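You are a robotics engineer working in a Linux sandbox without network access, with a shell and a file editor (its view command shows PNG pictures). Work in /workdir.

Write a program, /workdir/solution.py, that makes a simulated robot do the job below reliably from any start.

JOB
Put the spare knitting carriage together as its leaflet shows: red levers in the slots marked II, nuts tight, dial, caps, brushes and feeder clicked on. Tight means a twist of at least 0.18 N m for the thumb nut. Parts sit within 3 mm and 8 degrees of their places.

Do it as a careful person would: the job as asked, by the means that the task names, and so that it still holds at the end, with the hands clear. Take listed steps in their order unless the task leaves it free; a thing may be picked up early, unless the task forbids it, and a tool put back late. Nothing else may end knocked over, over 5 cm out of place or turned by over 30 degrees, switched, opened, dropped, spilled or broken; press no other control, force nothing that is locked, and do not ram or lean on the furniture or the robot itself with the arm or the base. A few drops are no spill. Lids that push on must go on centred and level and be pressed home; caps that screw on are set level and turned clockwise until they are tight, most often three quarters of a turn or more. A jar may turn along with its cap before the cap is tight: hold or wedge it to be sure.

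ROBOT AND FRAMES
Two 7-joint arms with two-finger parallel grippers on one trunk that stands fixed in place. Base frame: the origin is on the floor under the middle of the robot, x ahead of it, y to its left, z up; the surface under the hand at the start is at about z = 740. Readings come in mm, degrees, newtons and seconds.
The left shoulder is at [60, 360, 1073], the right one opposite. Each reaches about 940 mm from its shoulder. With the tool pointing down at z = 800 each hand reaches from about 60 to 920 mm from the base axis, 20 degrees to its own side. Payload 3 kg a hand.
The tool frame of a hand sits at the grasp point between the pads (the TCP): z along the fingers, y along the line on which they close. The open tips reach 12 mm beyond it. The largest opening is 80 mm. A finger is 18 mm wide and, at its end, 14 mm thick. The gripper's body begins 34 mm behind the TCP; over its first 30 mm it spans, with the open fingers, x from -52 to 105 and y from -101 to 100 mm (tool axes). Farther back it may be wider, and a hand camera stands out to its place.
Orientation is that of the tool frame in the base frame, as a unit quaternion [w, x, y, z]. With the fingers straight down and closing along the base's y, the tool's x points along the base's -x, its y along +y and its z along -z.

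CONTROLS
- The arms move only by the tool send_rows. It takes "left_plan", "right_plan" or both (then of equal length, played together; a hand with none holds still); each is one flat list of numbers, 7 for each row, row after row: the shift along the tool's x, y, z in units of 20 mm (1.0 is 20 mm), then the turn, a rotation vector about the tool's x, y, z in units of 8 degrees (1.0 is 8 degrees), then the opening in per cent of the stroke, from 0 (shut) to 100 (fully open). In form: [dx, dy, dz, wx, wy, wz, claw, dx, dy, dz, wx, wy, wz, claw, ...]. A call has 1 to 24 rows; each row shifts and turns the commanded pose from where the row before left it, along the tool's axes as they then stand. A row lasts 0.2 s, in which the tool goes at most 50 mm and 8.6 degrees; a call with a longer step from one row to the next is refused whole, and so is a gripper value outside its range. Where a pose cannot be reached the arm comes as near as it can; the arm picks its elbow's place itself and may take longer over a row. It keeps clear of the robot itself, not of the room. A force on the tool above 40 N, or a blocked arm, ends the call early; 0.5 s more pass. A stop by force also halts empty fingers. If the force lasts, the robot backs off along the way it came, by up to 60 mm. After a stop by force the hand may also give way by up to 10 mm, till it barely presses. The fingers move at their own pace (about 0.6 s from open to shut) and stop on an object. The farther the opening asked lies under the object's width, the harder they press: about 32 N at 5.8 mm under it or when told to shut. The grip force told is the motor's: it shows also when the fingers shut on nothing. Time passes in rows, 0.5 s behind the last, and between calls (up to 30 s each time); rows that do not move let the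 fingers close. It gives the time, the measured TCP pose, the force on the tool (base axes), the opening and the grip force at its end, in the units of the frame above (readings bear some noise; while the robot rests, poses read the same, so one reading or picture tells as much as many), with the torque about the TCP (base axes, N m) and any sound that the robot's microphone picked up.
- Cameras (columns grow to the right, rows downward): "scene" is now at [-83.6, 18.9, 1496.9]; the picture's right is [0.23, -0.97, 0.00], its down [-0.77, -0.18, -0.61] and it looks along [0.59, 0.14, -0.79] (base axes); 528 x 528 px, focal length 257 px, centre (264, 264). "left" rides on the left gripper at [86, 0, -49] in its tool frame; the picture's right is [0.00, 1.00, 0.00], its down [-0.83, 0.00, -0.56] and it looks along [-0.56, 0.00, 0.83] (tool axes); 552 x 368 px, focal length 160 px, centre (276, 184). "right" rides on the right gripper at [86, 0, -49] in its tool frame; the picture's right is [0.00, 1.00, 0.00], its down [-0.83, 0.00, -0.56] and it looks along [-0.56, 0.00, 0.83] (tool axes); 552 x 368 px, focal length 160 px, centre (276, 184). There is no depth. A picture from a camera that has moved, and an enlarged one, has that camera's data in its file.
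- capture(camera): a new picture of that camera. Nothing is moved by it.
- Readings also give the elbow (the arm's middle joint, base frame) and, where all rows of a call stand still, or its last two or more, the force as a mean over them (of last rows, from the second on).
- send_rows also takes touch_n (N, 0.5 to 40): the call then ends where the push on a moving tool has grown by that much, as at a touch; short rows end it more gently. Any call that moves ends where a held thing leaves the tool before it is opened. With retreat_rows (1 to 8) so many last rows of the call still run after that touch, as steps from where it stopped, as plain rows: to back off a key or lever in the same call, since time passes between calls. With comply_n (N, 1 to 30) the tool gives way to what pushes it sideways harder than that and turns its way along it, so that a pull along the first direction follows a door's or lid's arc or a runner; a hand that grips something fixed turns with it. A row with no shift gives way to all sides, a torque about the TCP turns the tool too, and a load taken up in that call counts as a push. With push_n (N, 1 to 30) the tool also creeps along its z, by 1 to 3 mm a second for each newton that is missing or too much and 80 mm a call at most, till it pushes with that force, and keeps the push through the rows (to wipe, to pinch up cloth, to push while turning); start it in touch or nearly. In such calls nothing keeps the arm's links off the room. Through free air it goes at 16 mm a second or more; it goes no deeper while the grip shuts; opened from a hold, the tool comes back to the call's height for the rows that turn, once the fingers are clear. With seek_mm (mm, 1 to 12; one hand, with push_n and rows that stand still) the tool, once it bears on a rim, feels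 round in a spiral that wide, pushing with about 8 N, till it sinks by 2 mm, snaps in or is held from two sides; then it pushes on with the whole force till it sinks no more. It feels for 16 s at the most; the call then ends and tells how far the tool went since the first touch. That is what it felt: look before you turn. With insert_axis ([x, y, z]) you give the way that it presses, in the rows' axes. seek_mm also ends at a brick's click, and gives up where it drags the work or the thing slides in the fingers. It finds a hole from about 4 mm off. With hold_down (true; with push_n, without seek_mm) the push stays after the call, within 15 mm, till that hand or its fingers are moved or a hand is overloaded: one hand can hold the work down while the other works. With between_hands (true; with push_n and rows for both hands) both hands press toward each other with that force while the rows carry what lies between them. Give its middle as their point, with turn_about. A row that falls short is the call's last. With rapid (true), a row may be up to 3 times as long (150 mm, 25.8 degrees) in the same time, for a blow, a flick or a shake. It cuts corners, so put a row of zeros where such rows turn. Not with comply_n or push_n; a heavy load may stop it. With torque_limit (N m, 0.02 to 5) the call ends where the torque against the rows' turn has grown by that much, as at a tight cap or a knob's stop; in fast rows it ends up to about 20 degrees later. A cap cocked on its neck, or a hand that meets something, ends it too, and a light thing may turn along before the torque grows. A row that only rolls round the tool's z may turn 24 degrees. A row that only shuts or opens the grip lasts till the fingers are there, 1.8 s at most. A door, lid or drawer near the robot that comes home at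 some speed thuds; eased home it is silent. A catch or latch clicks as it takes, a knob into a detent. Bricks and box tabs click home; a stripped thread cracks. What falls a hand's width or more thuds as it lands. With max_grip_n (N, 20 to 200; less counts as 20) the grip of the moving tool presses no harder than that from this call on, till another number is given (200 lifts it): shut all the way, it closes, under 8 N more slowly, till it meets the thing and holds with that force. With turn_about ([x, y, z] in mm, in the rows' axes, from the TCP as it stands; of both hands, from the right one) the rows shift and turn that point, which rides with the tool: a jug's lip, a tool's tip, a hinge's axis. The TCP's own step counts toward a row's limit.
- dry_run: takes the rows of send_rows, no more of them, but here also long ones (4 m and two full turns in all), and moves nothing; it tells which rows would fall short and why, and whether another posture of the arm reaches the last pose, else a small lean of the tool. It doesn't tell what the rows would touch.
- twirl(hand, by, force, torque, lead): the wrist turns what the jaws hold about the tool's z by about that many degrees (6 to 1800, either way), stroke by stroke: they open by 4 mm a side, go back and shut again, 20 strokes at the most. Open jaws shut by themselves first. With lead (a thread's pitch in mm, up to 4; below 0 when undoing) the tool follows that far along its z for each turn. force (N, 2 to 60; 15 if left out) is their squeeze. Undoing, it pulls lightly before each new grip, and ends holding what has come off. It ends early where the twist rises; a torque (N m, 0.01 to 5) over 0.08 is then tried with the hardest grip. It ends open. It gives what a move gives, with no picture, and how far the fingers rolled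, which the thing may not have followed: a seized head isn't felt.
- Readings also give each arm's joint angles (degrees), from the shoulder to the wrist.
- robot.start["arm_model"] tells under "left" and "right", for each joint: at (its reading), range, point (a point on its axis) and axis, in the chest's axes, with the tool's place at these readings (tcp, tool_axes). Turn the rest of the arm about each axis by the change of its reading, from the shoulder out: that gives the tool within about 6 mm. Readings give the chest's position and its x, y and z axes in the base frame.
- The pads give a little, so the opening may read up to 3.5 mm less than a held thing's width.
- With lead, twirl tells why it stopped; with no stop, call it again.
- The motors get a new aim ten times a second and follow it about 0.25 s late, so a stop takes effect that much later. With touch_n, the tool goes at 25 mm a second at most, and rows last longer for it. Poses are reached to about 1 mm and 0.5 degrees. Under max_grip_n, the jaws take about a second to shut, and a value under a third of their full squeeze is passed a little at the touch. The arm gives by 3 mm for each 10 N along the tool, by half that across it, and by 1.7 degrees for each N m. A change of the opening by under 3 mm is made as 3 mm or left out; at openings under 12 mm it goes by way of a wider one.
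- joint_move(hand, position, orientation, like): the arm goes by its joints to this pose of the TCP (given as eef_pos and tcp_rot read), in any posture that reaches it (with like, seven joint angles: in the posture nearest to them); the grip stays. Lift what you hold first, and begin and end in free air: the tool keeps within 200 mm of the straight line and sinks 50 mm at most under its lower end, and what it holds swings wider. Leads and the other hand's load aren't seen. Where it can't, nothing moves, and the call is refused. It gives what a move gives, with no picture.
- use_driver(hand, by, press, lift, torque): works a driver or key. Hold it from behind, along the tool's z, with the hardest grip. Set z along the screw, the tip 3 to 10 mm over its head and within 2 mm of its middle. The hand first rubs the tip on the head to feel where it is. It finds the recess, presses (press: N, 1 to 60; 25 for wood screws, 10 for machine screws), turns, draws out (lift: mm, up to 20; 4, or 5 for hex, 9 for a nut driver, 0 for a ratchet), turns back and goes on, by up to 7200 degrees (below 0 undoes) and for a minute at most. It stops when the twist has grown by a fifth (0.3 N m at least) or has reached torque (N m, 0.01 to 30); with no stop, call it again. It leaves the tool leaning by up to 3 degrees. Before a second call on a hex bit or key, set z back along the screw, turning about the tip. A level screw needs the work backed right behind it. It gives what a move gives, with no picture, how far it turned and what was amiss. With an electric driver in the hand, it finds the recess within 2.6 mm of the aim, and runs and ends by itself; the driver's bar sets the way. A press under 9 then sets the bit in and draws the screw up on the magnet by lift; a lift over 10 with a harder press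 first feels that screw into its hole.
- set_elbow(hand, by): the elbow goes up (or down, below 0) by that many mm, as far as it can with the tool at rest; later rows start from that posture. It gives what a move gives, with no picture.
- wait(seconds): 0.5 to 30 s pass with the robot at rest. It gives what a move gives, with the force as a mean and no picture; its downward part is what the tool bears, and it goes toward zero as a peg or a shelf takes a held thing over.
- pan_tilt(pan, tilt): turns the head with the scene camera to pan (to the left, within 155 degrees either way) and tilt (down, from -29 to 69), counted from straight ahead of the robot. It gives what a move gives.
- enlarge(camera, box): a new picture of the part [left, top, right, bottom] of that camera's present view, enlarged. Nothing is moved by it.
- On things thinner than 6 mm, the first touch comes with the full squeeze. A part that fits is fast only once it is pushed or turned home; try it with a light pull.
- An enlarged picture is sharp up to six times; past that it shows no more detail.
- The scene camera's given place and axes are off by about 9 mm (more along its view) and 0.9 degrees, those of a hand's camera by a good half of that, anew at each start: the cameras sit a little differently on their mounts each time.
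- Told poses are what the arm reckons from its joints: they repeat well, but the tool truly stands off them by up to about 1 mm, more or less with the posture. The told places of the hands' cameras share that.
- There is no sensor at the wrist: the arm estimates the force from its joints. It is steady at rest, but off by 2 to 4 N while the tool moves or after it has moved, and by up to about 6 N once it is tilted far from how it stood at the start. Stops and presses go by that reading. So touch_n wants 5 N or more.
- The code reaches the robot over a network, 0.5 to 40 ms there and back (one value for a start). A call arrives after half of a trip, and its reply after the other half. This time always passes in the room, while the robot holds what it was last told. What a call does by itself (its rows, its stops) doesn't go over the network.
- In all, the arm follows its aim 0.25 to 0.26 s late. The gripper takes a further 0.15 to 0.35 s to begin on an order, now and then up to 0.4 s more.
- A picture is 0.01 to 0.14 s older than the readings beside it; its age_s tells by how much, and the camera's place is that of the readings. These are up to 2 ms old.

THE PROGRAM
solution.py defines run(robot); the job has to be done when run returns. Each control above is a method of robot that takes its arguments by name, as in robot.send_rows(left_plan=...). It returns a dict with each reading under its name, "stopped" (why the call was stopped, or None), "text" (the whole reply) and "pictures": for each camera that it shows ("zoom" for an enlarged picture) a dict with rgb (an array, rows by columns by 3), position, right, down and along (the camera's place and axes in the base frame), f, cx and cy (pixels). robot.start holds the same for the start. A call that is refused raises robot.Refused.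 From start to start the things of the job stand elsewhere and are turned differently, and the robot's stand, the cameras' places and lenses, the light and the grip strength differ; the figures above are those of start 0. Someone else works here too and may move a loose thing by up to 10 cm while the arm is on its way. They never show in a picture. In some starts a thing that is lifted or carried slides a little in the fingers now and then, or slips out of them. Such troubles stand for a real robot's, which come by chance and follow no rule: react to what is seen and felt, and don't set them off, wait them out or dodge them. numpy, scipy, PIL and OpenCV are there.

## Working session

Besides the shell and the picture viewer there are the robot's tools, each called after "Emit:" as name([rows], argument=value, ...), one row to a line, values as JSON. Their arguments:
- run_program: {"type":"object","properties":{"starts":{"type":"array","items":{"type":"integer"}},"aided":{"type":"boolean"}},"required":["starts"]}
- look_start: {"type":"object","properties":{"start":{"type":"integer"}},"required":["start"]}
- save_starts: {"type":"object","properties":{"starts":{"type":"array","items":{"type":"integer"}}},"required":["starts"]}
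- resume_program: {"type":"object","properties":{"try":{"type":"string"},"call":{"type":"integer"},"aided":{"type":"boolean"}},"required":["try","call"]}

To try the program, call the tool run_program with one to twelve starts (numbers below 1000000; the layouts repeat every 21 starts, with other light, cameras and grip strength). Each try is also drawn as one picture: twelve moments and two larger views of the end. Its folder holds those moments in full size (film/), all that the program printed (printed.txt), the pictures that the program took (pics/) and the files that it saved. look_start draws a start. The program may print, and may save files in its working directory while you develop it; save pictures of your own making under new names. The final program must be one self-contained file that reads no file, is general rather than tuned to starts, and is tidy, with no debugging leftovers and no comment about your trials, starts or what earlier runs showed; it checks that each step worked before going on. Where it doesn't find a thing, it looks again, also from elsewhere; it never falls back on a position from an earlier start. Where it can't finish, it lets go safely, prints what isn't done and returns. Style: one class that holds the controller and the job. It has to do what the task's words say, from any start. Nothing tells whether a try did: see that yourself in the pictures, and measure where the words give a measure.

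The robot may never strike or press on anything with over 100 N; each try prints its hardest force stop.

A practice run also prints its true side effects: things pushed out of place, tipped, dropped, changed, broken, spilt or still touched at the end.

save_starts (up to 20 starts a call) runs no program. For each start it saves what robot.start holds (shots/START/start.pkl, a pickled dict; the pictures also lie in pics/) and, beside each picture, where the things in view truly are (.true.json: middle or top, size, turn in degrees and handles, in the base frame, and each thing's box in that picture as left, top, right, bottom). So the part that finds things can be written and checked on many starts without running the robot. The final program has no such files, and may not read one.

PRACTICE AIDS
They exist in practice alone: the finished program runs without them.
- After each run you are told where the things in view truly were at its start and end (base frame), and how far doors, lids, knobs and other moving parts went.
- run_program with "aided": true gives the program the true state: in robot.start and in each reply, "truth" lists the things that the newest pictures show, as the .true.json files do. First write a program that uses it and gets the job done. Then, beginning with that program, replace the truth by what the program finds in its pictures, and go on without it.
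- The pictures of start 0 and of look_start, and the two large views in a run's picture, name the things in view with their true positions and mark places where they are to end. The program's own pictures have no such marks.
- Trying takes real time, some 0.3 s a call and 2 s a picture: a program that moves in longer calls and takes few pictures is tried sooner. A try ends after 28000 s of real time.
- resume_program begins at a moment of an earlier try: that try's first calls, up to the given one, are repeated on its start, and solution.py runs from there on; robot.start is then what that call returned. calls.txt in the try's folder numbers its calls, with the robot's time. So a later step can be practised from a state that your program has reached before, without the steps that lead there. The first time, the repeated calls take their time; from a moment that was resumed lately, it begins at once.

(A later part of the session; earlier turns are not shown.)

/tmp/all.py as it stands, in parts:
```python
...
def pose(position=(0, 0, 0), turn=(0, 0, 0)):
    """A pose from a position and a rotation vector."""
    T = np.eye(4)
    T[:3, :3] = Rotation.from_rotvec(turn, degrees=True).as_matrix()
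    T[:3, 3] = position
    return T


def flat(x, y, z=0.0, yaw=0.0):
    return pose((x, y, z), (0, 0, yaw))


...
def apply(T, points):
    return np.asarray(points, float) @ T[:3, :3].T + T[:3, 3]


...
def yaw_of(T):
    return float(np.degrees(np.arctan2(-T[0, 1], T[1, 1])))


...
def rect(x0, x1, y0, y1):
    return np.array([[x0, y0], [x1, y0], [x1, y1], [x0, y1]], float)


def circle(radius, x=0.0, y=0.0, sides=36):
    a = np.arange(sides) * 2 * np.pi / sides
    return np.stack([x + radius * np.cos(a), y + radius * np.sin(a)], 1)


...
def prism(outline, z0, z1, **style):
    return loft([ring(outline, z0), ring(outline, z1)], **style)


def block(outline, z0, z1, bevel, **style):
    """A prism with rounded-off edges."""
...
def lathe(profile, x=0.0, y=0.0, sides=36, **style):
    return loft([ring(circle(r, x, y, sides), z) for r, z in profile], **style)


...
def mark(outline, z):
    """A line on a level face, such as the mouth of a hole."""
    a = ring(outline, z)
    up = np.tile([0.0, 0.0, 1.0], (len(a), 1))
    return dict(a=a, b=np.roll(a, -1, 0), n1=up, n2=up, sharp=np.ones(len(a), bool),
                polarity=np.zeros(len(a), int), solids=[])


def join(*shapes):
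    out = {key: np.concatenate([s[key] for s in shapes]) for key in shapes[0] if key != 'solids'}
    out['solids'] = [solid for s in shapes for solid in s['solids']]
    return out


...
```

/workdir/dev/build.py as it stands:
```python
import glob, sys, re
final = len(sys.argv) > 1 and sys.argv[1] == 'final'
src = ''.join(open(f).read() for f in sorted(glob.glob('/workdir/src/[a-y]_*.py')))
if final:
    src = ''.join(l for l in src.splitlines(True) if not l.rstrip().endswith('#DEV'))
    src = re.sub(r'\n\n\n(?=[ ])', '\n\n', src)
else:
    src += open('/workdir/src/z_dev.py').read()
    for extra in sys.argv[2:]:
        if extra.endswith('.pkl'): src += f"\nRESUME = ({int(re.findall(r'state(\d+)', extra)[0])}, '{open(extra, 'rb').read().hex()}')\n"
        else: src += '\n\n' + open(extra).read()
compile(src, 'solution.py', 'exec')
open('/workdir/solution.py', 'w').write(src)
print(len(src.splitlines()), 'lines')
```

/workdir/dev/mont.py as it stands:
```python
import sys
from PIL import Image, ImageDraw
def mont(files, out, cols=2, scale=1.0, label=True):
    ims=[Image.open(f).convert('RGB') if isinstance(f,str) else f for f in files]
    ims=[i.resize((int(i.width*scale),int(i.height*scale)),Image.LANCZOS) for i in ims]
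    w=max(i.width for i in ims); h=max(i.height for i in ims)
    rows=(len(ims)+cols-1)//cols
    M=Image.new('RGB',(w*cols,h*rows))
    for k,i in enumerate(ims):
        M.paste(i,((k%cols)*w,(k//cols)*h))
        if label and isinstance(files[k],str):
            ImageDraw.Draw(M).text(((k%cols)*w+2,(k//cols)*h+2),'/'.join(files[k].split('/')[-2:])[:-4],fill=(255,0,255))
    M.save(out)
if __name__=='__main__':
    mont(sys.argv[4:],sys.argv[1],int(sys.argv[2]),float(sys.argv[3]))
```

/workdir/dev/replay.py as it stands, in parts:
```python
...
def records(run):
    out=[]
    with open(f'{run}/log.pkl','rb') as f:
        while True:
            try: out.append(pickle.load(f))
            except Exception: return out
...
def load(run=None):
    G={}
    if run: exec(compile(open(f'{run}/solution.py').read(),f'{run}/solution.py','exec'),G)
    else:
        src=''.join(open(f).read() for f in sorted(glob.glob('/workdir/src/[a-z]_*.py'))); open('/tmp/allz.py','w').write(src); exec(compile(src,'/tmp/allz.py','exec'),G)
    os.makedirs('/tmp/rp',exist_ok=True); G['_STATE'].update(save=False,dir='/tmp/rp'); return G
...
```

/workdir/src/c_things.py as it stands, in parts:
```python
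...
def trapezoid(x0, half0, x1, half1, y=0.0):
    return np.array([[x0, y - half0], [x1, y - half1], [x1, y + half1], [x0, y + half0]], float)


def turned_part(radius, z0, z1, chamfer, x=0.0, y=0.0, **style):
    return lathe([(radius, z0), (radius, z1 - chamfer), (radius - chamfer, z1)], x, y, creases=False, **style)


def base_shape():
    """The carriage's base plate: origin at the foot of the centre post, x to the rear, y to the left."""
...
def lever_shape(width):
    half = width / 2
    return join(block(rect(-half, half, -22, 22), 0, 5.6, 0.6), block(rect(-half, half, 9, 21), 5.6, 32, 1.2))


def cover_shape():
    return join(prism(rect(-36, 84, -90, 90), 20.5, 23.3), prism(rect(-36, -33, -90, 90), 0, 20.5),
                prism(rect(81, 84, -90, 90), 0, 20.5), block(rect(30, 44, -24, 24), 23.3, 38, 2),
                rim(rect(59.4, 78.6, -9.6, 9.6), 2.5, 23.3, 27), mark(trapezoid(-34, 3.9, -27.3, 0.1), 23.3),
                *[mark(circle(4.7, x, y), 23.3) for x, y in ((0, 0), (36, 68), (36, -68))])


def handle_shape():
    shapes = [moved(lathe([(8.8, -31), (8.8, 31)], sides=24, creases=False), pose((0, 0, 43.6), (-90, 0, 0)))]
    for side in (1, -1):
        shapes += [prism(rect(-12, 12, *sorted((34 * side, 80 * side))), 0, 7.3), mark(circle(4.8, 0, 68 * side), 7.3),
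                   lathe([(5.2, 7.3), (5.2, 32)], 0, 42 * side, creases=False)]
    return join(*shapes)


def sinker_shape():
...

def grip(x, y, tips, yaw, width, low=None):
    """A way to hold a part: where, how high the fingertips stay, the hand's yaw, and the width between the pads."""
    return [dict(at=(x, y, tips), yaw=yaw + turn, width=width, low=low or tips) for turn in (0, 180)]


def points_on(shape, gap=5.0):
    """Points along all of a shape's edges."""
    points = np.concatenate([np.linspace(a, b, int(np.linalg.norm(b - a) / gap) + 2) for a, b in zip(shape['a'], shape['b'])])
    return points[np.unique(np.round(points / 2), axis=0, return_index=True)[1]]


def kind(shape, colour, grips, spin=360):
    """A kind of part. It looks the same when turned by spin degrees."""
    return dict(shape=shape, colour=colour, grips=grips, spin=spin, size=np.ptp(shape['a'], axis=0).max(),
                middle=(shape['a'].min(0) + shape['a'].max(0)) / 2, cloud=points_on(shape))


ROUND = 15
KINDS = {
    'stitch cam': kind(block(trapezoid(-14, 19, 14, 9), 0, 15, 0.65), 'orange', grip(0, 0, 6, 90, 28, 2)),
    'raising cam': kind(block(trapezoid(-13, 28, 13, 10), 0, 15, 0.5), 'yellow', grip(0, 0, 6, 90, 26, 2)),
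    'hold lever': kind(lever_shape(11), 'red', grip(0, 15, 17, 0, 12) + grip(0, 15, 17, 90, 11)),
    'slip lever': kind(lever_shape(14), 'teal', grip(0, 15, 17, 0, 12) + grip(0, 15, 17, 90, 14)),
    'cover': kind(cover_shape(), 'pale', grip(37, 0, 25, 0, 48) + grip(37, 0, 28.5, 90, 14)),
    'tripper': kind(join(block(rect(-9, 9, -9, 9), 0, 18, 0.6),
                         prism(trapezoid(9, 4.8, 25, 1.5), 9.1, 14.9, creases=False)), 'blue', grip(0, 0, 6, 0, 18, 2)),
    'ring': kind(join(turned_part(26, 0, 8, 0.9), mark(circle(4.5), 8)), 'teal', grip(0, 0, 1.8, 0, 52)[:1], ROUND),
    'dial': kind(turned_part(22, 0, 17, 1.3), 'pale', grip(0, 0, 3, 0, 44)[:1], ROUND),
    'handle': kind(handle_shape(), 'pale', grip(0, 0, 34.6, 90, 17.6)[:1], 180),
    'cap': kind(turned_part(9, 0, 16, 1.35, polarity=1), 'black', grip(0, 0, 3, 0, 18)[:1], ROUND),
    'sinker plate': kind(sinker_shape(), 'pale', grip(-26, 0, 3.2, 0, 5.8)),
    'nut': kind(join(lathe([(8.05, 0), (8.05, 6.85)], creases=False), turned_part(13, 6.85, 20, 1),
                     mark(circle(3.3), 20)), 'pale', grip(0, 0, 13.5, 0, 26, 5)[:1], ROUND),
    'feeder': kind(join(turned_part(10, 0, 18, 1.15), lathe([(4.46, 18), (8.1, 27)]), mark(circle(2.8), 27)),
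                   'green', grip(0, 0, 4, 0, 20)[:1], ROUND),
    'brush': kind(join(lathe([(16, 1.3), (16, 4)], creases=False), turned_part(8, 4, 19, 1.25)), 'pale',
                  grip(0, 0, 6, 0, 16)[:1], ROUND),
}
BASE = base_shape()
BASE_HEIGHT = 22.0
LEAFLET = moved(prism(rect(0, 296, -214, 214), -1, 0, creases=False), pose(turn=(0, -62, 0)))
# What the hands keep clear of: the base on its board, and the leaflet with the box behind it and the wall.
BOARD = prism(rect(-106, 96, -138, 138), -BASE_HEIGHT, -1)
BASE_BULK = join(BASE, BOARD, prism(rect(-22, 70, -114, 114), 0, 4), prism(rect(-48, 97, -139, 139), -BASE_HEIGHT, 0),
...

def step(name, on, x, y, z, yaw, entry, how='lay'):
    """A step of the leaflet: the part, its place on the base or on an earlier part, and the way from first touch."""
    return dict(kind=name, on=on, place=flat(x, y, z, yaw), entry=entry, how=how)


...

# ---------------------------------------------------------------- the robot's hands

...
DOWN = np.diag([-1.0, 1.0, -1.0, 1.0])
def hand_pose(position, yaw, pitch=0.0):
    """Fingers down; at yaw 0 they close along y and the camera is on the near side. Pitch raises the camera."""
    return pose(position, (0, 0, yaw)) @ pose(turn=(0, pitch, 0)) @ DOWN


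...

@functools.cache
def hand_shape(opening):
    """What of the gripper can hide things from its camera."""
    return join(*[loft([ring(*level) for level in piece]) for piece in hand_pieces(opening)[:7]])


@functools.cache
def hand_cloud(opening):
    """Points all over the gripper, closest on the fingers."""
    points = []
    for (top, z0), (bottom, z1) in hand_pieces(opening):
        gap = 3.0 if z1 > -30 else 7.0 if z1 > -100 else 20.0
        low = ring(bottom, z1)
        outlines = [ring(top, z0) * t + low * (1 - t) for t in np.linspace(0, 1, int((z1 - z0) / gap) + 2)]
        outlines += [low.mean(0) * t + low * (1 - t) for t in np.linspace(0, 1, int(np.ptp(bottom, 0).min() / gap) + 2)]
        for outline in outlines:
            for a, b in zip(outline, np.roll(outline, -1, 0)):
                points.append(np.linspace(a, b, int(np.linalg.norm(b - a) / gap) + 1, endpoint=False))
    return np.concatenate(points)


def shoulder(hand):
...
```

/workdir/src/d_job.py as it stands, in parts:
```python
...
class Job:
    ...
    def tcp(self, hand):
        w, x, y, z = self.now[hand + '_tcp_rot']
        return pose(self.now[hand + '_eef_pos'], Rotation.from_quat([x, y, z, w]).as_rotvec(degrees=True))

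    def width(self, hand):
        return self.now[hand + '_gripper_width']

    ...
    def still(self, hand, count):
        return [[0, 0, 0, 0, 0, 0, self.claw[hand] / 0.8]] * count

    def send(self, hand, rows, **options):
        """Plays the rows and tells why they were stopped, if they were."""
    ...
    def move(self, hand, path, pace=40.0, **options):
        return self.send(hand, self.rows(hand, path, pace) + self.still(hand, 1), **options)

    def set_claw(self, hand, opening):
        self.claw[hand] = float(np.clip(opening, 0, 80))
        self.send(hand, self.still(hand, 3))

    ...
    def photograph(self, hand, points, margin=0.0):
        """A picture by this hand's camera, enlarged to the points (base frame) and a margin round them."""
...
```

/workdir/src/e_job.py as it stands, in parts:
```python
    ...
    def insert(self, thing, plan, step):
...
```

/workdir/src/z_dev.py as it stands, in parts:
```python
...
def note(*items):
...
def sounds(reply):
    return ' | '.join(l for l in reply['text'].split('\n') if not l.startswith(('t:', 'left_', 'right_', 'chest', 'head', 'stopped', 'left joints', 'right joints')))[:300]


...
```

Emit:
resume_program(try="015_start0", call=284)

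```text
start 0: the program ran to its end; ended at 677 s after 17 calls; force stops 0; side effects: none; picture: runs/016_start0/film.png
truly, at the start (base frame, mm): raising cam middle [416.0, 254.0, 747.0], turned -22.0 degrees; stitch cam middle [773.0, -198.0, 747.0], turned -87.0 degrees; stitch cam middle [681.0, -240.0, 747.0], turned 146.0 degrees; loose hold lever middle [385.0, 178.0, 756.0], turned 108.0 degrees; loose slip lever middle [481.0, 133.0, 756.0], turned -137.0 degrees; loose hold lever middle [584.0, -265.0, 756.0], turned -127.0 degrees; loose slip lever middle [345.0, -201.0, 756.0], turned 67.0 degrees; carriage cover middle [640.0, 480.0, 759.0], turned 96.0 degrees; dial ring middle [484.0, -67.0, 744.0], turned -177.0 degrees; loose carriage handle middle [836.0, 477.0, 766.0], turned 4.0 degrees; counter tripper middle [653.0, -128.0, 749.0], turned -28.0 degrees; sinker plate middle [366.0, 454.0, 749.0], turned 149.0 degrees; numbered dial middle [840.0, -311.0, 748.0], turned 138.0 degrees; handle cap middle [393.0, -94.0, 748.0], turned 140.0 degrees; handle cap middle [461.0, -233.0, 748.0], turned -3.0 degrees; thumb nut middle [393.0, 86.0, 750.0], turned 41.0 degrees
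truly, at the end (base frame, mm): loose hold lever middle [629.0, 238.0, 778.0], turned 90.0 degrees; loose slip lever middle [698.0, 62.0, 778.0], turned -90.0 degrees; loose hold lever middle [629.0, 62.0, 778.0], turned -90.0 degrees; loose slip lever middle [699.0, 238.0, 778.0], turned 90.0 degrees; carriage cover middle [663.0, 150.0, 781.0], turned -90.0 degrees; dial ring middle [638.0, 150.0, 790.0], turned -102.0 degrees; loose carriage handle middle [674.0, 150.0, 812.0], turned -90.0 degrees; counter tripper middle [716.0, 150.0, 795.0], turned -90.0 degrees; sinker plate middle [555.0, 151.0, 769.0], turned -90.0 degrees; numbered dial middle [638.0, 150.0, 803.0], turned 109.0 degrees; handle cap middle [674.0, 82.0, 802.0], turned 170.0 degrees; thumb nut middle [393.0, 86.0, 750.0], turned 41.0 degrees; brush wheel middle [652.0, -65.0, 749.0], turned 149.0 degrees; thumb nut middle [567.0, 193.0, 774.0], turned 159.0 degrees; brush wheel middle [896.0, -128.0, 749.0], turned 167.0 degrees; yarn feeder middle [595.0, -30.0, 753.0], turned 54.0 degrees
284    0s STEP 15 nut direct left cost 0.39 from [558.99 -127.70] roll [1.57 [-0.00 0.00 0.00]] 18.10
285  499s off by [3.01 -0.00 15.28] [22.50 47.00 26.40 89.30 -25.30 49.80 -29.40]
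287  500s sight nut score 0.96 share 0.90 moved [-1.13 -1.42 0.12] tilt 0.00
290  505s at grasp [0.02 0.04 -0.55] force [0.70 1.70 1.10]
291  506s closed 24.80 of 26 force [0.80 1.60 1.20] 31.60
292  506s held [0.01 0.25 0.37 -0.32 0.14 -0.07 -0.53 0.07 -0.01] [0.92 0.99] vs plan [-0.21 0.12 0.01] [-0.34 0.38 0.01]
294  511s slide [0.02 0.00 0.00] [0.10 -0.08 -0.09] most 0.06 share 0.97 width 24.80
295  512s hover [-0.59 -0.40 16.47] [0.23 -0.32 0.09] F [0.80 2.50 2.20] w 24.80  
296  515s down [-0.39 -0.20 6.37] [0.23 -0.32 0.09] F [0.50 2.70 1.50] w 24.80 touch 
297  521s twirl 60 dz 6.17 yaw -104.95 F [-0.30 1.60 1.70] T [0.02 -0.05 0.02] w 39.10  fingers rolled: 60.0 | strokes: 1
298  539s twirl 180 dz 5.87 yaw -105.53 F [-0.50 1.90 -0.50] T [0.01 0.06 -0.09] w 39.10  fingers rolled: 180.0 | strokes: 3
299  568s twirl 360 dz 5.87 yaw -105.53 F [0.10 1.60 -0.50] T [-0.15 0.02 -0.17] w 39.10  fingers rolled: 360.0 | strokes: 4
300  619s twirl 720 dz 5.47 yaw -106.26 F [0.40 1.90 1.10] T [-0.02 0.04 -0.16] w 39.10  fingers rolled: 720.0 | strokes: 6
301  677s twirl 720 dz 3.97 yaw 104.95 F [0.80 1.00 0.20] T [0.15 0.26 -0.05] w 37.80  fingers rolled: 720.0 | strokes: 7
301  677s EXCEPTION Traceback (most recent call last):
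  File "solution.py", line 1301, in run
    (job.assemble if RESUME else job.run)()
    ~~~~~~~~~~~~~~~~~~~~~~~~~~~~~~~~~~~~~^^
  File "solution.py", line 1200, in assemble
    self.do_step(step)
    ~~~~~~~~~~~~^^^^^^
  File "solution.py", line 1178, in do_step
    self.insert(thing, plan, step)
    ~~~~~~~~~~~^^^^^^^^^^^^^^^^^^^
  File "solution.py", line 1140, in insert
    self.screw(hand, thing, seat)
    ~~~~~~~~~~^^^^^^^^^^^^^^^^^^^
  File "solution.py", line 1314, in _screw
    raise SystemExit
SystemExit

301  677s END real 174.11 cpu 1.42
```

```bash
cd /workdir && cat > /tmp/a.py <<'E'
import sys; sys.path.insert(0,'dev')
from replay import *
a=records(f'runs/015_start0'); b=records('runs/016_start0')
print(a[70][2]['pictures']['zoom']['position'], b[0][2]['pictures']['zoom']['position'] if 'zoom' in b[0][2]['pictures'] else list(b[0][2]['pictures']), b[0][2].get('left_eef_pos'), a[69][2]['left_eef_pos'])
for r in (a[71],b[1]):
    p=np.reshape(r[1]['left_plan'],(-1,7)); print(len(p),p[:,:3].sum(0)*20,r[2]['left_eef_pos'],r[2]['t'],r[2]['left_joint angles'])
print(b[-1][2]['text'])
E
python3 /tmp/a.py
```

```text
[457.6 149.9 885. ] [460.5 150.  899.9] [545.5, 149.9, 849.5] [542.6, 149.9, 834.3]
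17 [-178.41 -177.25   13.06] [559.3, -127.7, 821.0] 500.4 [22.8, 48.2, 26.0, 89.6, -25.6, 48.2, -29.3]
17 [-178.41 -177.25   13.06] [562.0, -127.7, 835.9] 499.1 [22.5, 47.0, 26.4, 89.3, -25.3, 49.8, -29.4]
t: 676.9
left_eef_pos: [567.6, 192.8, 793.6]
left_tcp_rot: [0.006, 0.793, -0.609, 0.008]
left_contact_force: [0.8, 1.0, 0.2]
left_mean force: [0.95, 0.99, 0.22]
left_wrist_torque: [0.15, 0.26, -0.05]
left_gripper_width: 37.8
left_grip_force: 0.1
left_joint angles: [-34.2, 41.3, 48.6, 125.8, -53.7, 36.5, -201.5]
left_elbow: [300.8, 449.0, 1274.0]
right_eef_pos: [589.9, -520.4, 1099.7]
right_tcp_rot: [0.001, 0.001, 1.0, 0.0]
right_contact_force: [-1.2, -2.4, 1.1]
right_mean force: [-1.15, -2.4, 1.09]
right_wrist_torque: [0.31, -0.13, 0.19]
right_gripper_width: 52.1
right_grip_force: 0.1
right_joint angles: [-0.3, -0.2, -16.5, 114.5, 0.0, 65.7, -16.7]
right_elbow: [138.0, -384.1, 1389.0]
chest position: [-0.0, 0.0, 1073.0]
chest axes: [[1.0, 0.0, 0.0], [0.0, 1.0, 0.0], [0.0, 0.0, 1.0]]
head pan, tilt: [13.3, 52.4]
fingers rolled: 720.0
strokes: 7
```

```bash
cd /workdir && cat > dev/x_nut.py <<'E'
def _probe(self):
    hand='left'; self.now=self.robot.start; self.aim[hand]=self.tcp(hand); self.claw[hand]=38
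    z0=self.tcp(hand)[2,3]
    def tell(w):
        n=self.now; note(w,'dz',self.tcp(hand)[2,3]-z0,'yaw',yaw_of(self.tcp(hand)@DOWN),'F',n[hand+'_contact_force'],'Tz',n[hand+'_wrist_torque'][2],'w',self.width(hand),(n['stopped'] or '')[:200],sounds(n))
    tell('start')
    P=self.aim[hand][:3,3].copy()
    self.move(hand,[hand_pose(P+(0,0,30),105)],10)
    self.move(hand,[hand_pose(P+(0,0,30),y) for y in (180,-90,0,60)],10); tell('back')
    P[2]-=3.5
    self.move(hand,[hand_pose(P,60)],6)
    for stroke in range(4):
        self.set_claw(hand,0); tell('shut')
        for k in range(3):
            stopped=self.send(hand,[[0,0,0,0,0,5/8,0]]*8+self.still(hand,2),torque_limit=.15); tell('roll')
            if stopped: break
        if stopped: break
        self.set_claw(hand,36); self.move(hand,[hand_pose(P,0),hand_pose(P,60)])
    self.send(hand,self.still(hand,4)); tell('still')
    for k in range(8):
        self.send(hand,[[0,0,0,0,0,1.5/8,0]]*2+self.still(hand,2)); tell('creep')
    raise SystemExit
Job.assemble=_probe
E
python3 dev/build.py dev dev/x_nut.py runs/015_start0/state284.pkl
```

```text
1332 lines
```

Emit:
resume_program(try="016_start0", call=301)

```text
start 0: the program ran to its end; ended at 714 s after 15 calls; force stops 0; side effects: spare nut2 is still touched; picture: runs/017_start0/film.png
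truly, at the start (base frame, mm): raising cam middle [416.0, 254.0, 747.0], turned -22.0 degrees; stitch cam middle [773.0, -198.0, 747.0], turned -87.0 degrees; stitch cam middle [681.0, -240.0, 747.0], turned 146.0 degrees; loose hold lever middle [385.0, 178.0, 756.0], turned 108.0 degrees; loose slip lever middle [481.0, 133.0, 756.0], turned -137.0 degrees; loose hold lever middle [584.0, -265.0, 756.0], turned -127.0 degrees; loose slip lever middle [345.0, -201.0, 756.0], turned 67.0 degrees; carriage cover middle [640.0, 480.0, 759.0], turned 96.0 degrees; dial ring middle [484.0, -67.0, 744.0], turned -177.0 degrees; loose carriage handle middle [836.0, 477.0, 766.0], turned 4.0 degrees; counter tripper middle [653.0, -128.0, 749.0], turned -28.0 degrees; sinker plate middle [366.0, 454.0, 749.0], turned 149.0 degrees; numbered dial middle [840.0, -311.0, 748.0], turned 138.0 degrees; handle cap middle [393.0, -94.0, 748.0], turned 140.0 degrees; handle cap middle [461.0, -233.0, 748.0], turned -3.0 degrees; thumb nut middle [393.0, 86.0, 750.0], turned 41.0 degrees
truly, at the end (base frame, mm): loose hold lever middle [630.0, 237.0, 778.0], turned 90.0 degrees; loose slip lever middle [698.0, 61.0, 778.0], turned -90.0 degrees; loose hold lever middle [629.0, 62.0, 778.0], turned -90.0 degrees; loose slip lever middle [699.0, 237.0, 778.0], turned 90.0 degrees; carriage cover middle [663.0, 150.0, 781.0], turned -90.0 degrees; dial ring middle [638.0, 150.0, 790.0], turned -103.0 degrees; loose carriage handle middle [674.0, 149.0, 812.0], turned -90.0 degrees; counter tripper middle [716.0, 150.0, 795.0], turned -90.0 degrees; sinker plate middle [555.0, 150.0, 769.0], turned -90.0 degrees; numbered dial middle [639.0, 149.0, 803.0], turned 109.0 degrees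; handle cap middle [675.0, 81.0, 802.0], turned 170.0 degrees; thumb nut middle [393.0, 86.0, 750.0], turned 41.0 degrees; brush wheel middle [652.0, -65.0, 749.0], turned 149.0 degrees; thumb nut middle [568.0, 192.0, 774.0], turned 127.0 degrees; brush wheel middle [896.0, -128.0, 749.0], turned 167.0 degrees; yarn feeder middle [595.0, -30.0, 753.0], turned 54.0 degrees
284    0s start dz 0.00 yaw -129.42 F [0.70 1.10 0.90] Tz -0.04 w 37.80  fingers rolled: 720.0 | strokes: 7
287  697s back dz 30.50 yaw 59.75 F [0.00 3.00 1.40] Tz -0.14 w 37.80  
289  701s shut dz -2.80 yaw 59.75 F [2.90 0.80 1.10] Tz -0.15 w 24.20  
290  702s roll dz -2.90 yaw 50.05 F [-0.60 1.80 1.90] Tz 0.13 w 24.20 stopped in row 3 (left hand): the torque grew by the amount asked; the commanded pose is now the measured one 
291  703s still dz -2.80 yaw 50.05 F [-0.10 1.60 1.20] Tz 0.09 w 24.20  
292  705s creep dz -2.90 yaw 47.13 F [0.50 3.60 0.90] Tz -0.05 w 24.20  
293  706s creep dz -3.00 yaw 44.05 F [1.00 2.00 0.60] Tz -0.02 w 24.20  
294  707s creep dz -3.00 yaw 41.11 F [0.30 0.80 0.80] Tz 0.03 w 24.20  
295  709s creep dz -3.00 yaw 37.92 F [1.30 2.20 1.80] Tz 0.00 w 24.20  
296  710s creep dz -3.00 yaw 35.06 F [0.10 1.60 1.40] Tz 0.04 w 24.20  
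297  711s creep dz -3.00 yaw 31.80 F [0.60 1.60 1.40] Tz -0.02 w 24.20  
298  713s creep dz -3.00 yaw 28.96 F [0.90 1.90 1.10] Tz 0.10 w 24.20  
299  714s creep dz -3.00 yaw 26.01 F [0.20 1.80 1.90] Tz -0.02 w 24.20  
299  714s EXCEPTION Traceback (most recent call last):
  File "solution.py", line 1301, in run
    (job.assemble if RESUME else job.run)()
    ~~~~~~~~~~~~~~~~~~~~~~~~~~~~~~~~~~~~~^^
  File "solution.py", line 1329, in _probe
    raise SystemExit
SystemExit

299  714s END real 24.63 cpu 0.52
```

```bash
cd /workdir && cat > dev/x_nut.py <<'E'
def _probe(self):
    hand='left'; self.now=self.robot.start; self.aim[hand]=self.tcp(hand); self.claw[hand]=38
    z0=self.tcp(hand)[2,3]
    def tell(w):
        n=self.now; note(w,'dz',self.tcp(hand)[2,3]-z0,'yaw',yaw_of(self.tcp(hand)@DOWN),'F',n[hand+'_contact_force'],'Tz',n[hand+'_wrist_torque'][2],'w',self.width(hand),(n['stopped'] or '')[:200],sounds(n))
    P=self.aim[hand][:3,3].copy()
    def look():
        self.photograph(hand,[P+(0,0,-12)],22)
    def back():
        self.aim[hand]=self.tcp(hand); self.set_claw(hand,38); self.move(hand,[hand_pose(P,50)]); look()
    back()
    for by in (90,120,60,60,60,60):
        self.now=self.robot.twirl(hand=hand,by=by,lead=1.0,torque=.3); tell(f'twirl {by}')
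        s=self.now['stopped']; r=self.now.get('fingers rolled'); back()
        if s or r<by-5: break
    for tq in (.3,.45):
        self.now=self.robot.twirl(hand=hand,by=60,lead=1.0,torque=tq); tell(f'twirl tq {tq}'); back()
    print(self.now['text'])
    raise SystemExit
Job.assemble=_probe
E
python3 dev/build.py dev dev/x_nut.py runs/015_start0/state284.pkl; tail -2 runs/017_start0/calls.txt
```

```text
1329 lines
315 712.6 s send_rows
316 713.9 s send_rows
```

Emit:
resume_program(try="017_start0", call=316)

```text
start 0: the program ran to its end; ended at 851 s after 35 calls; force stops 0; side effects: none; picture: runs/018_start0/film.png
truly, at the start (base frame, mm): raising cam middle [416.0, 254.0, 747.0], turned -22.0 degrees; stitch cam middle [773.0, -198.0, 747.0], turned -87.0 degrees; stitch cam middle [681.0, -240.0, 747.0], turned 146.0 degrees; loose hold lever middle [385.0, 178.0, 756.0], turned 108.0 degrees; loose slip lever middle [481.0, 133.0, 756.0], turned -137.0 degrees; loose hold lever middle [584.0, -265.0, 756.0], turned -127.0 degrees; loose slip lever middle [345.0, -201.0, 756.0], turned 67.0 degrees; carriage cover middle [640.0, 480.0, 759.0], turned 96.0 degrees; dial ring middle [484.0, -67.0, 744.0], turned -177.0 degrees; loose carriage handle middle [836.0, 477.0, 766.0], turned 4.0 degrees; counter tripper middle [653.0, -128.0, 749.0], turned -28.0 degrees; sinker plate middle [366.0, 454.0, 749.0], turned 149.0 degrees; numbered dial middle [840.0, -311.0, 748.0], turned 138.0 degrees; handle cap middle [393.0, -94.0, 748.0], turned 140.0 degrees; handle cap middle [461.0, -233.0, 748.0], turned -3.0 degrees; thumb nut middle [393.0, 86.0, 750.0], turned 41.0 degrees
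truly, at the end (base frame, mm): loose hold lever middle [630.0, 237.0, 778.0], turned 90.0 degrees; loose slip lever middle [699.0, 61.0, 778.0], turned -90.0 degrees; loose hold lever middle [630.0, 62.0, 778.0], turned -90.0 degrees; loose slip lever middle [699.0, 237.0, 778.0], turned 90.0 degrees; carriage cover middle [664.0, 150.0, 781.0], turned -90.0 degrees; dial ring middle [639.0, 150.0, 790.0], turned -103.0 degrees; loose carriage handle middle [674.0, 149.0, 812.0], turned -90.0 degrees; counter tripper middle [717.0, 150.0, 795.0], turned -90.0 degrees; sinker plate middle [555.0, 150.0, 769.0], turned -90.0 degrees; numbered dial middle [639.0, 149.0, 803.0], turned 109.0 degrees; handle cap middle [675.0, 81.0, 802.0], turned 170.0 degrees; handle cap middle [675.0, 217.0, 802.0], turned 47.0 degrees; thumb nut middle [393.0, 86.0, 750.0], turned 41.0 degrees; brush wheel middle [652.0, -65.0, 749.0], turned 149.0 degrees; thumb nut middle [568.0, 192.0, 774.0], turned 41.0 degrees; brush wheel middle [896.0, -128.0, 749.0], turned 167.0 degrees
288  725s twirl 90 dz -0.30 yaw -40.13 F [1.00 1.70 -0.20] Tz -0.13 w 38.10  fingers rolled: 90.0 | strokes: 2
292  747s twirl 120 dz -0.30 yaw -75.30 F [-0.20 2.20 0.70] Tz -0.05 w 38.10  fingers rolled: 120.0 | strokes: 3
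296  768s twirl 60 dz -0.90 yaw -17.14 F [1.20 1.70 0.00] Tz -0.24 w 37.80  fingers rolled: 60.0 | strokes: 3
300  788s twirl 60 dz -0.70 yaw -9.29 F [0.70 1.10 0.10] Tz -0.12 w 38.10  fingers rolled: 60.0 | strokes: 2
304  807s twirl 60 dz 0.30 yaw -9.18 F [0.00 1.70 1.10] Tz 0.07 w 38.10  fingers rolled: 60.0 | strokes: 2
308  826s twirl 60 dz 0.00 yaw -9.29 F [1.00 1.20 0.50] Tz 0.04 w 39.10  fingers rolled: 60.0 | strokes: 2
312  837s twirl tq 0.3 dz -0.40 yaw -9.76 F [0.40 1.30 0.00] Tz -0.15 w 39.10  fingers rolled: 60.0 | strokes: 1
316  848s twirl tq 0.45 dz 0.40 yaw -10.10 F [-0.20 1.60 -0.50] Tz -0.10 w 39.10  fingers rolled: 60.0 | strokes: 1
t: 851.4
left_eef_pos: [568.0, 192.3, 791.6]
left_tcp_rot: [-0.004, -0.421, 0.907, -0.001]
left_contact_force: [0.4, 0.8, 0.2]
left_wrist_torque: [0.03, 0.12, 0.03]
left_gripper_width: 39.1
left_grip_force: 0.1
left_joint angles: [25.9, 27.3, -6.8, 129.0, 8.6, 24.4, 61.8]
left_elbow: [260.2, 274.1, 1316.0]
right_eef_pos: [589.9, -520.1, 1099.8]
right_tcp_rot: [0.001, 0.001, 1.0, 0.0]
right_contact_force: [0.0, -1.7, 1.7]
right_wrist_torque: [0.27, 0.07, 0.13]
right_gripper_width: 52.1
right_grip_force: 0.0
right_joint angles: [-0.3, -0.2, -16.5, 114.5, 0.0, 65.7, -16.7]
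right_elbow: [138.0, -384.1, 1389.0]
left joints allow a turn about the tool's z of: [320.0, -90.0]
chest position: [-0.0, 0.0, 1073.0]
chest axes: [[1.0, 0.0, 0.0], [0.0, 1.0, 0.0], [0.0, 0.0, 1.0]]
head pan, tilt: [13.3, 52.4]
319  851s EXCEPTION Traceback (most recent call last):
  File "solution.py", line 1301, in run
    (job.assemble if RESUME else job.run)()
    ~~~~~~~~~~~~~~~~~~~~~~~~~~~~~~~~~~~~~^^
  File "solution.py", line 1326, in _probe
    raise SystemExit
SystemExit

319  851s END real 125.63 cpu 0.85
```

```bash
cd /workdir/runs/018_start0; ls pics | tr '\n' ' '; python3 ../../dev/mont.py /tmp/m.png 3 0.8 $(ls pics/*zoom*.png | tail -9)
```

```text
371_zoom.json 371_zoom.png 376_zoom.json 376_zoom.png 380_zoom.json 380_zoom.png 385_zoom.json 385_zoom.png 389_zoom.json 389_zoom.png 394_zoom.json 394_zoom.png 398_zoom.json 398_zoom.png 402_zoom.json 402_zoom.png 406_zoom.json 406_zoom.png 
```

View /tmp/m.png

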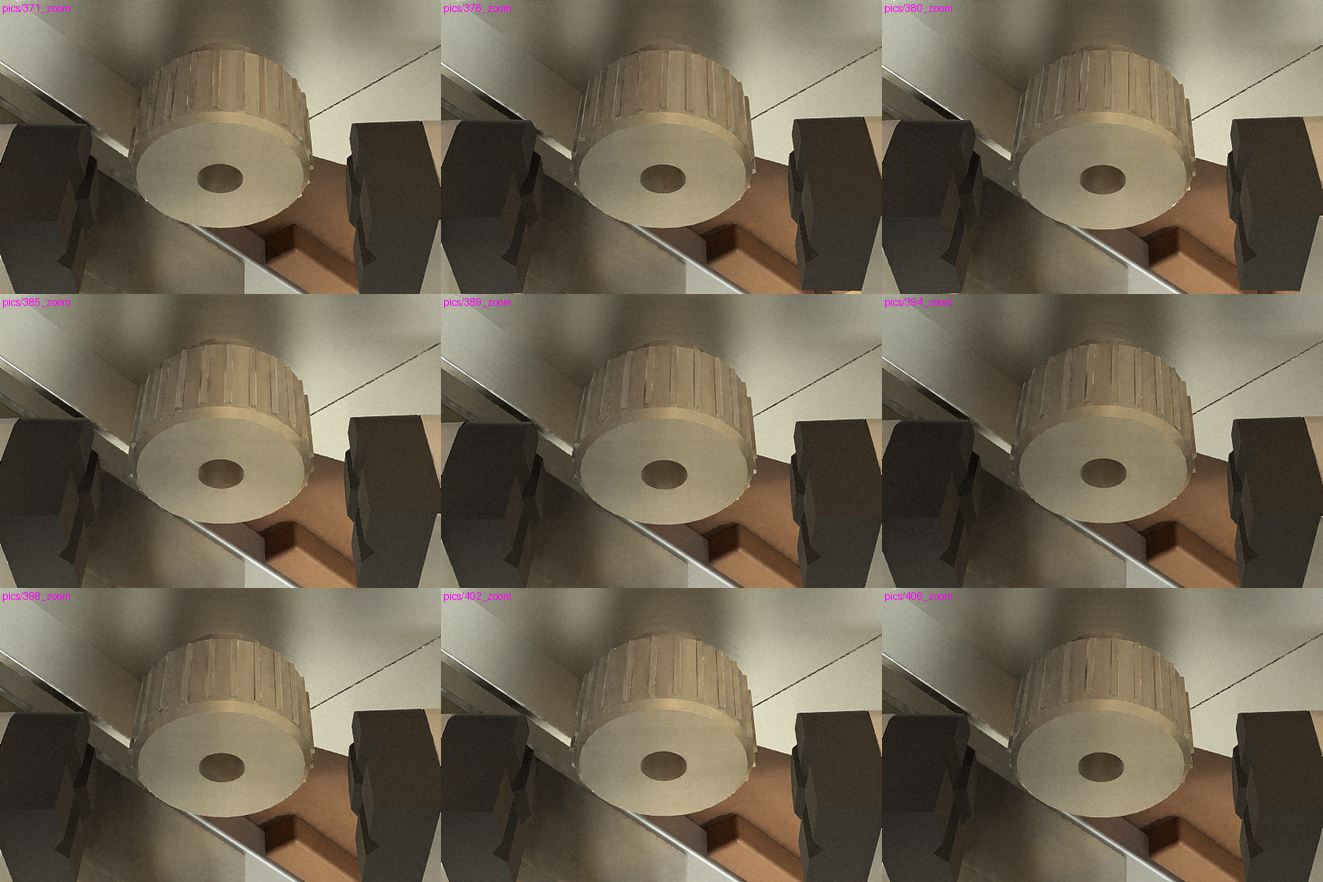

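```bash
cd /workdir && cat > dev/x_nut.py <<'E'
def _probe(self):
    hand='left'; self.now=self.robot.start; self.aim[hand]=self.tcp(hand); self.claw[hand]=38
    z0=self.tcp(hand)[2,3]
    def tell(w):
        n=self.now; print(w,'%.1f'%yaw_of(self.tcp(hand)@DOWN),n[hand+'_wrist_torque'][2],self.width(hand),(n['stopped'] or '')[:200],sounds(n),end='; ')
    P=self.aim[hand][:3,3].copy()
    def look():
        self.photograph(hand,[P+(0,0,-10)],17)
    for k in range(4):
        self.send(hand,[[0,0,0,0,0,2/8,38/.8]]*2+self.still(hand,2)); tell('free')
    self.move(hand,[hand_pose(P-(0,0,2),50)],5)
    self.set_claw(hand,0); tell('shut'); look()
    for k in range(24):
        self.send(hand,[[0,0,0,0,0,2.5/8,0]]*2+self.still(hand,2)); tell('')
        if k%3==0: look()
    raise SystemExit
Job.assemble=_probe
E
python3 dev/build.py dev dev/x_nut.py runs/015_start0/state284.pkl; tail -1 runs/018_start0/calls.txt
```

```text
1326 lines
351 851.4 s enlarge
```

Emit:
resume_program(try="018_start0", call=351)

```text
start 0: the program ran to its end; ended at 893 s after 39 calls; force stops 0; side effects: spare nut2 is still touched; picture: runs/019_start0/film.png
truly, at the start (base frame, mm): raising cam middle [416.0, 254.0, 747.0], turned -22.0 degrees; stitch cam middle [773.0, -198.0, 747.0], turned -87.0 degrees; stitch cam middle [681.0, -240.0, 747.0], turned 146.0 degrees; loose hold lever middle [385.0, 178.0, 756.0], turned 108.0 degrees; loose slip lever middle [481.0, 133.0, 756.0], turned -137.0 degrees; loose hold lever middle [584.0, -265.0, 756.0], turned -127.0 degrees; loose slip lever middle [345.0, -201.0, 756.0], turned 67.0 degrees; carriage cover middle [640.0, 480.0, 759.0], turned 96.0 degrees; dial ring middle [484.0, -67.0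, 744.0], turned -177.0 degrees; loose carriage handle middle [836.0, 477.0, 766.0], turned 4.0 degrees; counter tripper middle [653.0, -128.0, 749.0], turned -28.0 degrees; sinker plate middle [366.0, 454.0, 749.0], turned 149.0 degrees; numbered dial middle [840.0, -311.0, 748.0], turned 138.0 degrees; handle cap middle [393.0, -94.0, 748.0], turned 140.0 degrees; handle cap middle [461.0, -233.0, 748.0], turned -3.0 degrees; thumb nut middle [393.0, 86.0, 750.0], turned 41.0 degrees
truly, at the end (base frame, mm): loose hold lever middle [630.0, 238.0, 778.0], turned 90.0 degrees; loose slip lever middle [698.0, 61.0, 778.0], turned -90.0 degrees; loose hold lever middle [629.0, 62.0, 778.0], turned -90.0 degrees; loose slip lever middle [699.0, 238.0, 778.0], turned 90.0 degrees; carriage cover middle [663.0, 150.0, 781.0], turned -90.0 degrees; dial ring middle [638.0, 150.0, 790.0], turned -103.0 degrees; loose carriage handle middle [674.0, 149.0, 812.0], turned -90.0 degrees; counter tripper middle [716.0, 150.0, 795.0], turned -90.0 degrees; sinker plate middle [555.0, 150.0, 769.0], turned -90.0 degrees; numbered dial middle [638.0, 150.0, 803.0], turned 109.0 degrees; handle cap middle [674.0, 82.0, 802.0], turned 170.0 degrees; thumb nut middle [393.0, 86.0, 750.0], turned 41.0 degrees; brush wheel middle [652.0, -65.0, 749.0], turned 149.0 degrees; thumb nut middle [568.0, 193.0, 774.0], turned 30.0 degrees; brush wheel middle [896.0, -128.0, 749.0], turned 167.0 degrees; yarn feeder middle [595.0, -30.0, 753.0], turned 54.0 degrees
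free 46.2 -0.06 39.1  ; free 42.2 -0.21 39.1  ; free 38.1 -0.01 39.1  ; free 34.1 -0.1 39.1  ; shut 50.2 -0.09 24.8  ;  45.2 -0.08 24.5  ;  40.7 0.34 24.2  ;  35.7 0.34 24.2  ;  30.7 0.16 24.2  ;  25.5 0.11 24.8  ;  20.7 0.29 25.1  ;  15.7 0.13 24.8  ;  10.6 0.2 24.8  ;  5.3 -0.04 24.5  ;  0.0 -0.35 23.9  ;  -4.4 0.16 23.9  ;  -9.4 0.17 24.2  ;  -14.5 0.16 24.5  ;  -19.6 0.07 24.8  ;  -24.6 0.25 24.8  ;  -29.7 -0.17 24.5  ;  -34.8 -0.04 24.2  ;  -39.6 0.07 23.9  ;  -44.2 0.12 23.9  ;  -49.4 0.3 24.5  ;  -54.4 0.27 24.8  ;  -59.6 -0.03 24.8  ;  -64.7 0.0 24.8  ;  -69.6 -0.12 24.5  ; 323  893s EXCEPTION Traceback (most recent call last):
  File "solution.py", line 1301, in run
    (job.assemble if RESUME else job.run)()
    ~~~~~~~~~~~~~~~~~~~~~~~~~~~~~~~~~~~~~^^
  File "solution.py", line 1323, in _probe
    raise SystemExit
SystemExit

323  893s END real 53.65 cpu 0.98
```

```bash
cd /workdir
python3 - <<'E'
p='src/c_things.py'; s=open(p).read()
old=s[s.index("def grip(x, y"):s.index("def points_on")]
s=s.replace(old,'''def grip(x, y, tips, yaw, width, low=None, rolls=(0,), both_ways=True):
    """A way to hold a part: where, how high the fingertips stay, the hand's yaw, and the width between the pads.

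    To fetch the part the tips may go as low as low; without tips, the grip only serves for fetching.
    """
    return [dict(at=(x, y), tips=tips, low=low or tips, yaw=yaw + turn, width=width, rolls=rolls)
            for turn in (0, 180)[:1 + both_ways]]


def round_grip(tips, width, low=None):
    return grip(0, 0, tips, 0, width, low, both_ways=False)


''')
old=s[s.index("ROUND = 15"):s.index("BASE = base_shape()")]
s=s.replace(old,'''ROUND = 15
KINDS = {
    'stitch cam': kind(block(trapezoid(-14, 19, 14, 9), 0, 15, 0.65), 'orange',
                       grip(0, 0, 6, 90, 28, 2) + grip(-12, 0, None, 0, 37.5, 2)),
    'raising cam': kind(block(trapezoid(-13, 28, 13, 10), 0, 15, 0.5), 'yellow',
                        grip(0, 0, 6, 90, 26, 2) + grip(-11, 0, None, 0, 55, 2)),
    'hold lever': kind(lever_shape(11), 'red', grip(0, 15, 17, 0, 12) + grip(0, 15, 17, 90, 11)),
    'slip lever': kind(lever_shape(14), 'teal', grip(0, 15, 17, 0, 12) + grip(0, 15, 17, 90, 14)),
    'cover': kind(cover_shape(), 'pale', grip(37, 0, 25.5, 0, 48) + grip(37, 0, 28.5, 90, 14)),
    'tripper': kind(join(block(rect(-9, 9, -9, 9), 0, 18, 0.6),
                         prism(trapezoid(9, 4.8, 25, 1.5), 9.1, 14.9, creases=False)), 'blue',
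                    grip(0, 0, 6, 0, 18, 2) + grip(8, 0, None, 90, 34, 3)),
    'ring': kind(join(turned_part(26, 0, 8, 0.9), mark(circle(4.5), 8)), 'teal', round_grip(1.8, 52), ROUND),
    'dial': kind(turned_part(22, 0, 17, 1.3), 'pale', round_grip(5, 44, 3), ROUND),
    'handle': kind(handle_shape(), 'pale', grip(0, 0, 34.6, 90, 17.6, 31, (0, 15, -15, 28, -28), False), 180),
    'cap': kind(turned_part(9, 0, 16, 1.35, polarity=1), 'black', round_grip(4, 18, 2), ROUND),
    'sinker plate': kind(sinker_shape(), 'pale',
                         grip(-26, 0, 3.2, 0, 5.8) + grip(-26, 0, None, 45, 5.8, 3.2) + grip(-26, 0, None, -45, 5.8, 3.2)),
    'nut': kind(join(lathe([(8.05, 0), (8.05, 6.85)], creases=False), turned_part(13, 6.85, 20, 1),
                     mark(circle(3.3), 20)), 'pale', round_grip(11, 26, 5), ROUND),
    'feeder': kind(join(turned_part(10, 0, 18, 1.15), lathe([(4.46, 18), (8.1, 27)]), mark(circle(2.8), 27)),
                   'green', round_grip(5, 20, 3), ROUND),
    'brush': kind(join(lathe([(16, 1.3), (16, 4)], creases=False), turned_part(8, 4, 19, 1.25)), 'pale',
                  round_grip(6, 16), ROUND),
}
''')
old=s[s.index("def step(name"):s.index("# ---------------------------------------------------------------- the robot's hands")]
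s=s.replace(old,'''def step(name, on, x, y, z, yaw, entry, how='lay', rest=0):
    """A step of the leaflet: the part and its place, on the base or on an earlier part.

    Entry and rest are heights above that place: where the part first meets its guides, and where a light push ends.
    """
    return dict(kind=name, on=on, place=flat(x, y, z, yaw), entry=entry, how=how, rest=rest)


STEPS = [
    step('stitch cam', 'base', -6, 36, 0, 0, 4), step('stitch cam', 'base', -6, -36, 0, 0, 4),
    step('raising cam', 'base', 54, 0, 0, 180, 4),
    step('hold lever', 'base', -9, 88, 0, 0, 4), step('hold lever', 'base', -9, -88, 0, 180, 4),
    step('slip lever', 'base', 60, 88, 0, 0, 4), step('slip lever', 'base', 60, -88, 0, 180, 4),
    step('cover', 'base', 0, 0, 0, 0, 21),
    step('tripper', 'cover', 69, 0, 24, 0, 4), step('ring', 'base', 0, 0, 24, 0, 18),
    step('dial', 'base', 0, 0, 32, 0, 10, 'click', 6),
    step('handle', 'base', 36, 0, 24, 0, 18),
    step('cap', 'base', 36, 68, 32, 0, 10, 'click', 4), step('cap', 'base', 36, -68, 32, 0, 10, 'click', 4),
    step('sinker plate', 'base', -71, 0, 0, 0, 15),
    step('nut', 'base', -71, 43, 2, 0, 13, 'screw', 6), step('nut', 'base', -71, -43, 2, 0, 13, 'screw', 6),
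    step('feeder', 'sinker plate', -26, 0, 2, 0, 11, 'click', 6),
    step('brush', 'sinker plate', -24, 81, 2, 0, 11, 'click', 6),
    step('brush', 'sinker plate', -24, -81, 2, 0, 11, 'click', 6),
]
PITCH = 1.0         # of the studs' thread
NUT_TIPS = 13.4     # how far above a nut's underside the fingertips stay to clear the sinker plate's flange
TIGHT = 0.24        # N m; 0.18 are asked for, and the reading is noisy


''')
old=s[s.index("@functools.cache\ndef holds"):]
s=s.replace(old,'''@functools.cache
def holds(name, fetching):
    """The tool's poses in a part's frame, each with the width held, the opening beforehand, and a cost.

    A part that is only fetched may be held low, with the hand leaning far and not square to its faces.
    """
    out = []
    pitches = (0, 15, -15, 30, -28, 38, 45) if fetching else (0,) if name == 'nut' else (0, 8, -8, 16, -16)
    for way in KINDS[name]['grips']:
        firm = way['tips'] is not None
        skews = (0, 15, -15) if fetching and firm and KINDS[name]['spin'] != ROUND else (0,)
        for pitch, skew, roll in itertools.product(pitches if fetching or firm else (), skews,
                                                   way['rolls'] if fetching else (0,)):
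            T = pose(turn=(0, roll, 0)) @ hand_pose((0, 0, 0), way['yaw'] + skew, pitch)
            pad, lowest = apply(T, (0, 0, 3)), apply(T, [(-9, 0, 12), (9, 0, 12)])[:, 2].min()
            height = way['low'] if fetching else way['tips']
            cost = (0.3 if fetching else 0.9) * abs(pitch) + 0.6 * abs(skew) + 0.4 * abs(roll) + 8 * (not firm)
            out.append((pose((*(way['at'] - pad[:2]), height - lowest)) @ T, way['width'],
                        way['width'] + 14 + 0.4 * abs(skew), cost))
    return out
''')
open(p,'w').write(s)
E
python3 - <<'E'
import pickle
for n in (2,6):
    b,l,t=pickle.load(open(f'/tmp/lay{n}.pkl','rb')); print(n,b[:3,3].round(),l[:3,3].round(),len(t))
E
cat dev/sv2.py | head -40
```

```text
2 [690.  97. 759.] [804.  38. 736.] 20
6 [640. 246. 760.] [802. 241. 739.] 20
from sv1 import *
from collections import Counter
NAMES={'raising cam':'raising cam','stitch cam':'stitch cam','loose hold lever':'hold lever','loose slip lever':'slip lever','dial ring':'ring','counter tripper':'tripper','numbered dial':'dial','thumb nut':'nut','handle cap':'cap','carriage cover':'cover','sinker plate':'sinker plate','loose carriage handle':'handle'}
def do(n):
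    V=views(n); t0=time.time(); best=[]
    for v in V:
        cam=v['told']@v['turn']
        best+=[(s,T,v) for s,T in search_shape(v,cam,BASE,None,grid_within(330,4)+(650,150,761.5),4,turns(range(-12,13,3)))]
    s,B,v=max(best,key=lambda b:b[0]); cam=v['told']@v['turn']
    x,q=fit_edges([v],BASE,lambda x:[inv(cam)@nudged(B,x)],[4,4,2,.5,.5,3],(4,2,1.5)); B=nudged(B,x)
    L=[]
    for v in V:
        cam=v['told']@v['turn']
        L+=[(s,T,v) for s,T in search_shape(v,cam,LEAFLET,'pale',grid_within(110,4)+apply(B,(170,0,-21.5)),4,turns(np.arange(-12,13,1.5)))]
    sl,TL,vl=max(L,key=lambda b:b[0])
    msg=f"{n} base {s:.2f} {B[:3,3]} {yaw_of(B):.1f} leaf {sl:.2f} {(inv(B)@TL)[:2,3]} {yaw_of(TL):.1f}"
    solids=moved(LEAFLET,TL)['solids']+moved(prism(rect(-105,95,-145,145),-25,0),B)['solids']
    want=Counter(s['kind'] for s in STEPS); C=[]
    for v in V:
        cam=v['told']@v['turn']
        for name,k in KINDS.items():
            big=k['size']>100; st=4 if big else 2.5
            P=grid_within(560,st)+(620,cam[1,3],740); P=P[(P[:,0]>240)&(P[:,0]<1000)]
            P=P[~hidden(P+(0,0,15),cam[:3,3],solids,2)]
            for s,T in search_shape(v,cam,k['shape'],k['colour'],P,st,turns(np.arange(0,k['spin'],6 if big else 15)),want[name]+2):
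                x,q=fit_edges([v],k['shape'],lambda x:[inv(cam)@nudged(T,x)],[4,4,2,2,2,8],(4,2,1.5),120); T=nudged(T,x)
                s2=score_shifts(v,cam,k['shape'],T,np.zeros((1,3)),2,colour_mask(v,k['colour']))[0]
                C.append((s2,s,q[0],name,T,v))
    C.sort(key=lambda c:-c[0]); got=[]; left=Counter(want); rej=[]
    for c in C:
        mid=lambda c:apply(c[4],KINDS[c[3]]['shape']['a'].mean(0))
        if any(np.linalg.norm(mid(c)[:2]-mid(g)[:2])<25 for g in got): continue
        if left[c[3]]>0: got.append(c); left[c[3]]-=1
        else: rej.append(c)
    msg+=f" t {time.time()-t0:.0f} missing {dict(+left)} low "+' '.join(f"{c[3]}:{c[0]:.2f}/{c[2]:.2f}" for c in got[-3:])+' rej '+' '.join(f"{c[3]}:{c[0]:.2f}/{c[2]:.2f}@{c[4][0,3]:.0f},{c[4][1,3]:.0f}" for c in rej[:2])
    for t in truth(n):
        d=min([np.linalg.norm(apply(g[4],(KINDS[g[3]]['shape']['a'].max(0)+KINDS[g[3]]['shape']['a'].min(0))/2)[:2]-t['centre'][:2]) for g in got if g[3]==NAMES[t['name']]]+[999])
        if d>15: msg+=f"\n   WRONG {t['name']} {t['centre']} {d:.0f}"
    ims=[]
    for v in V:
```

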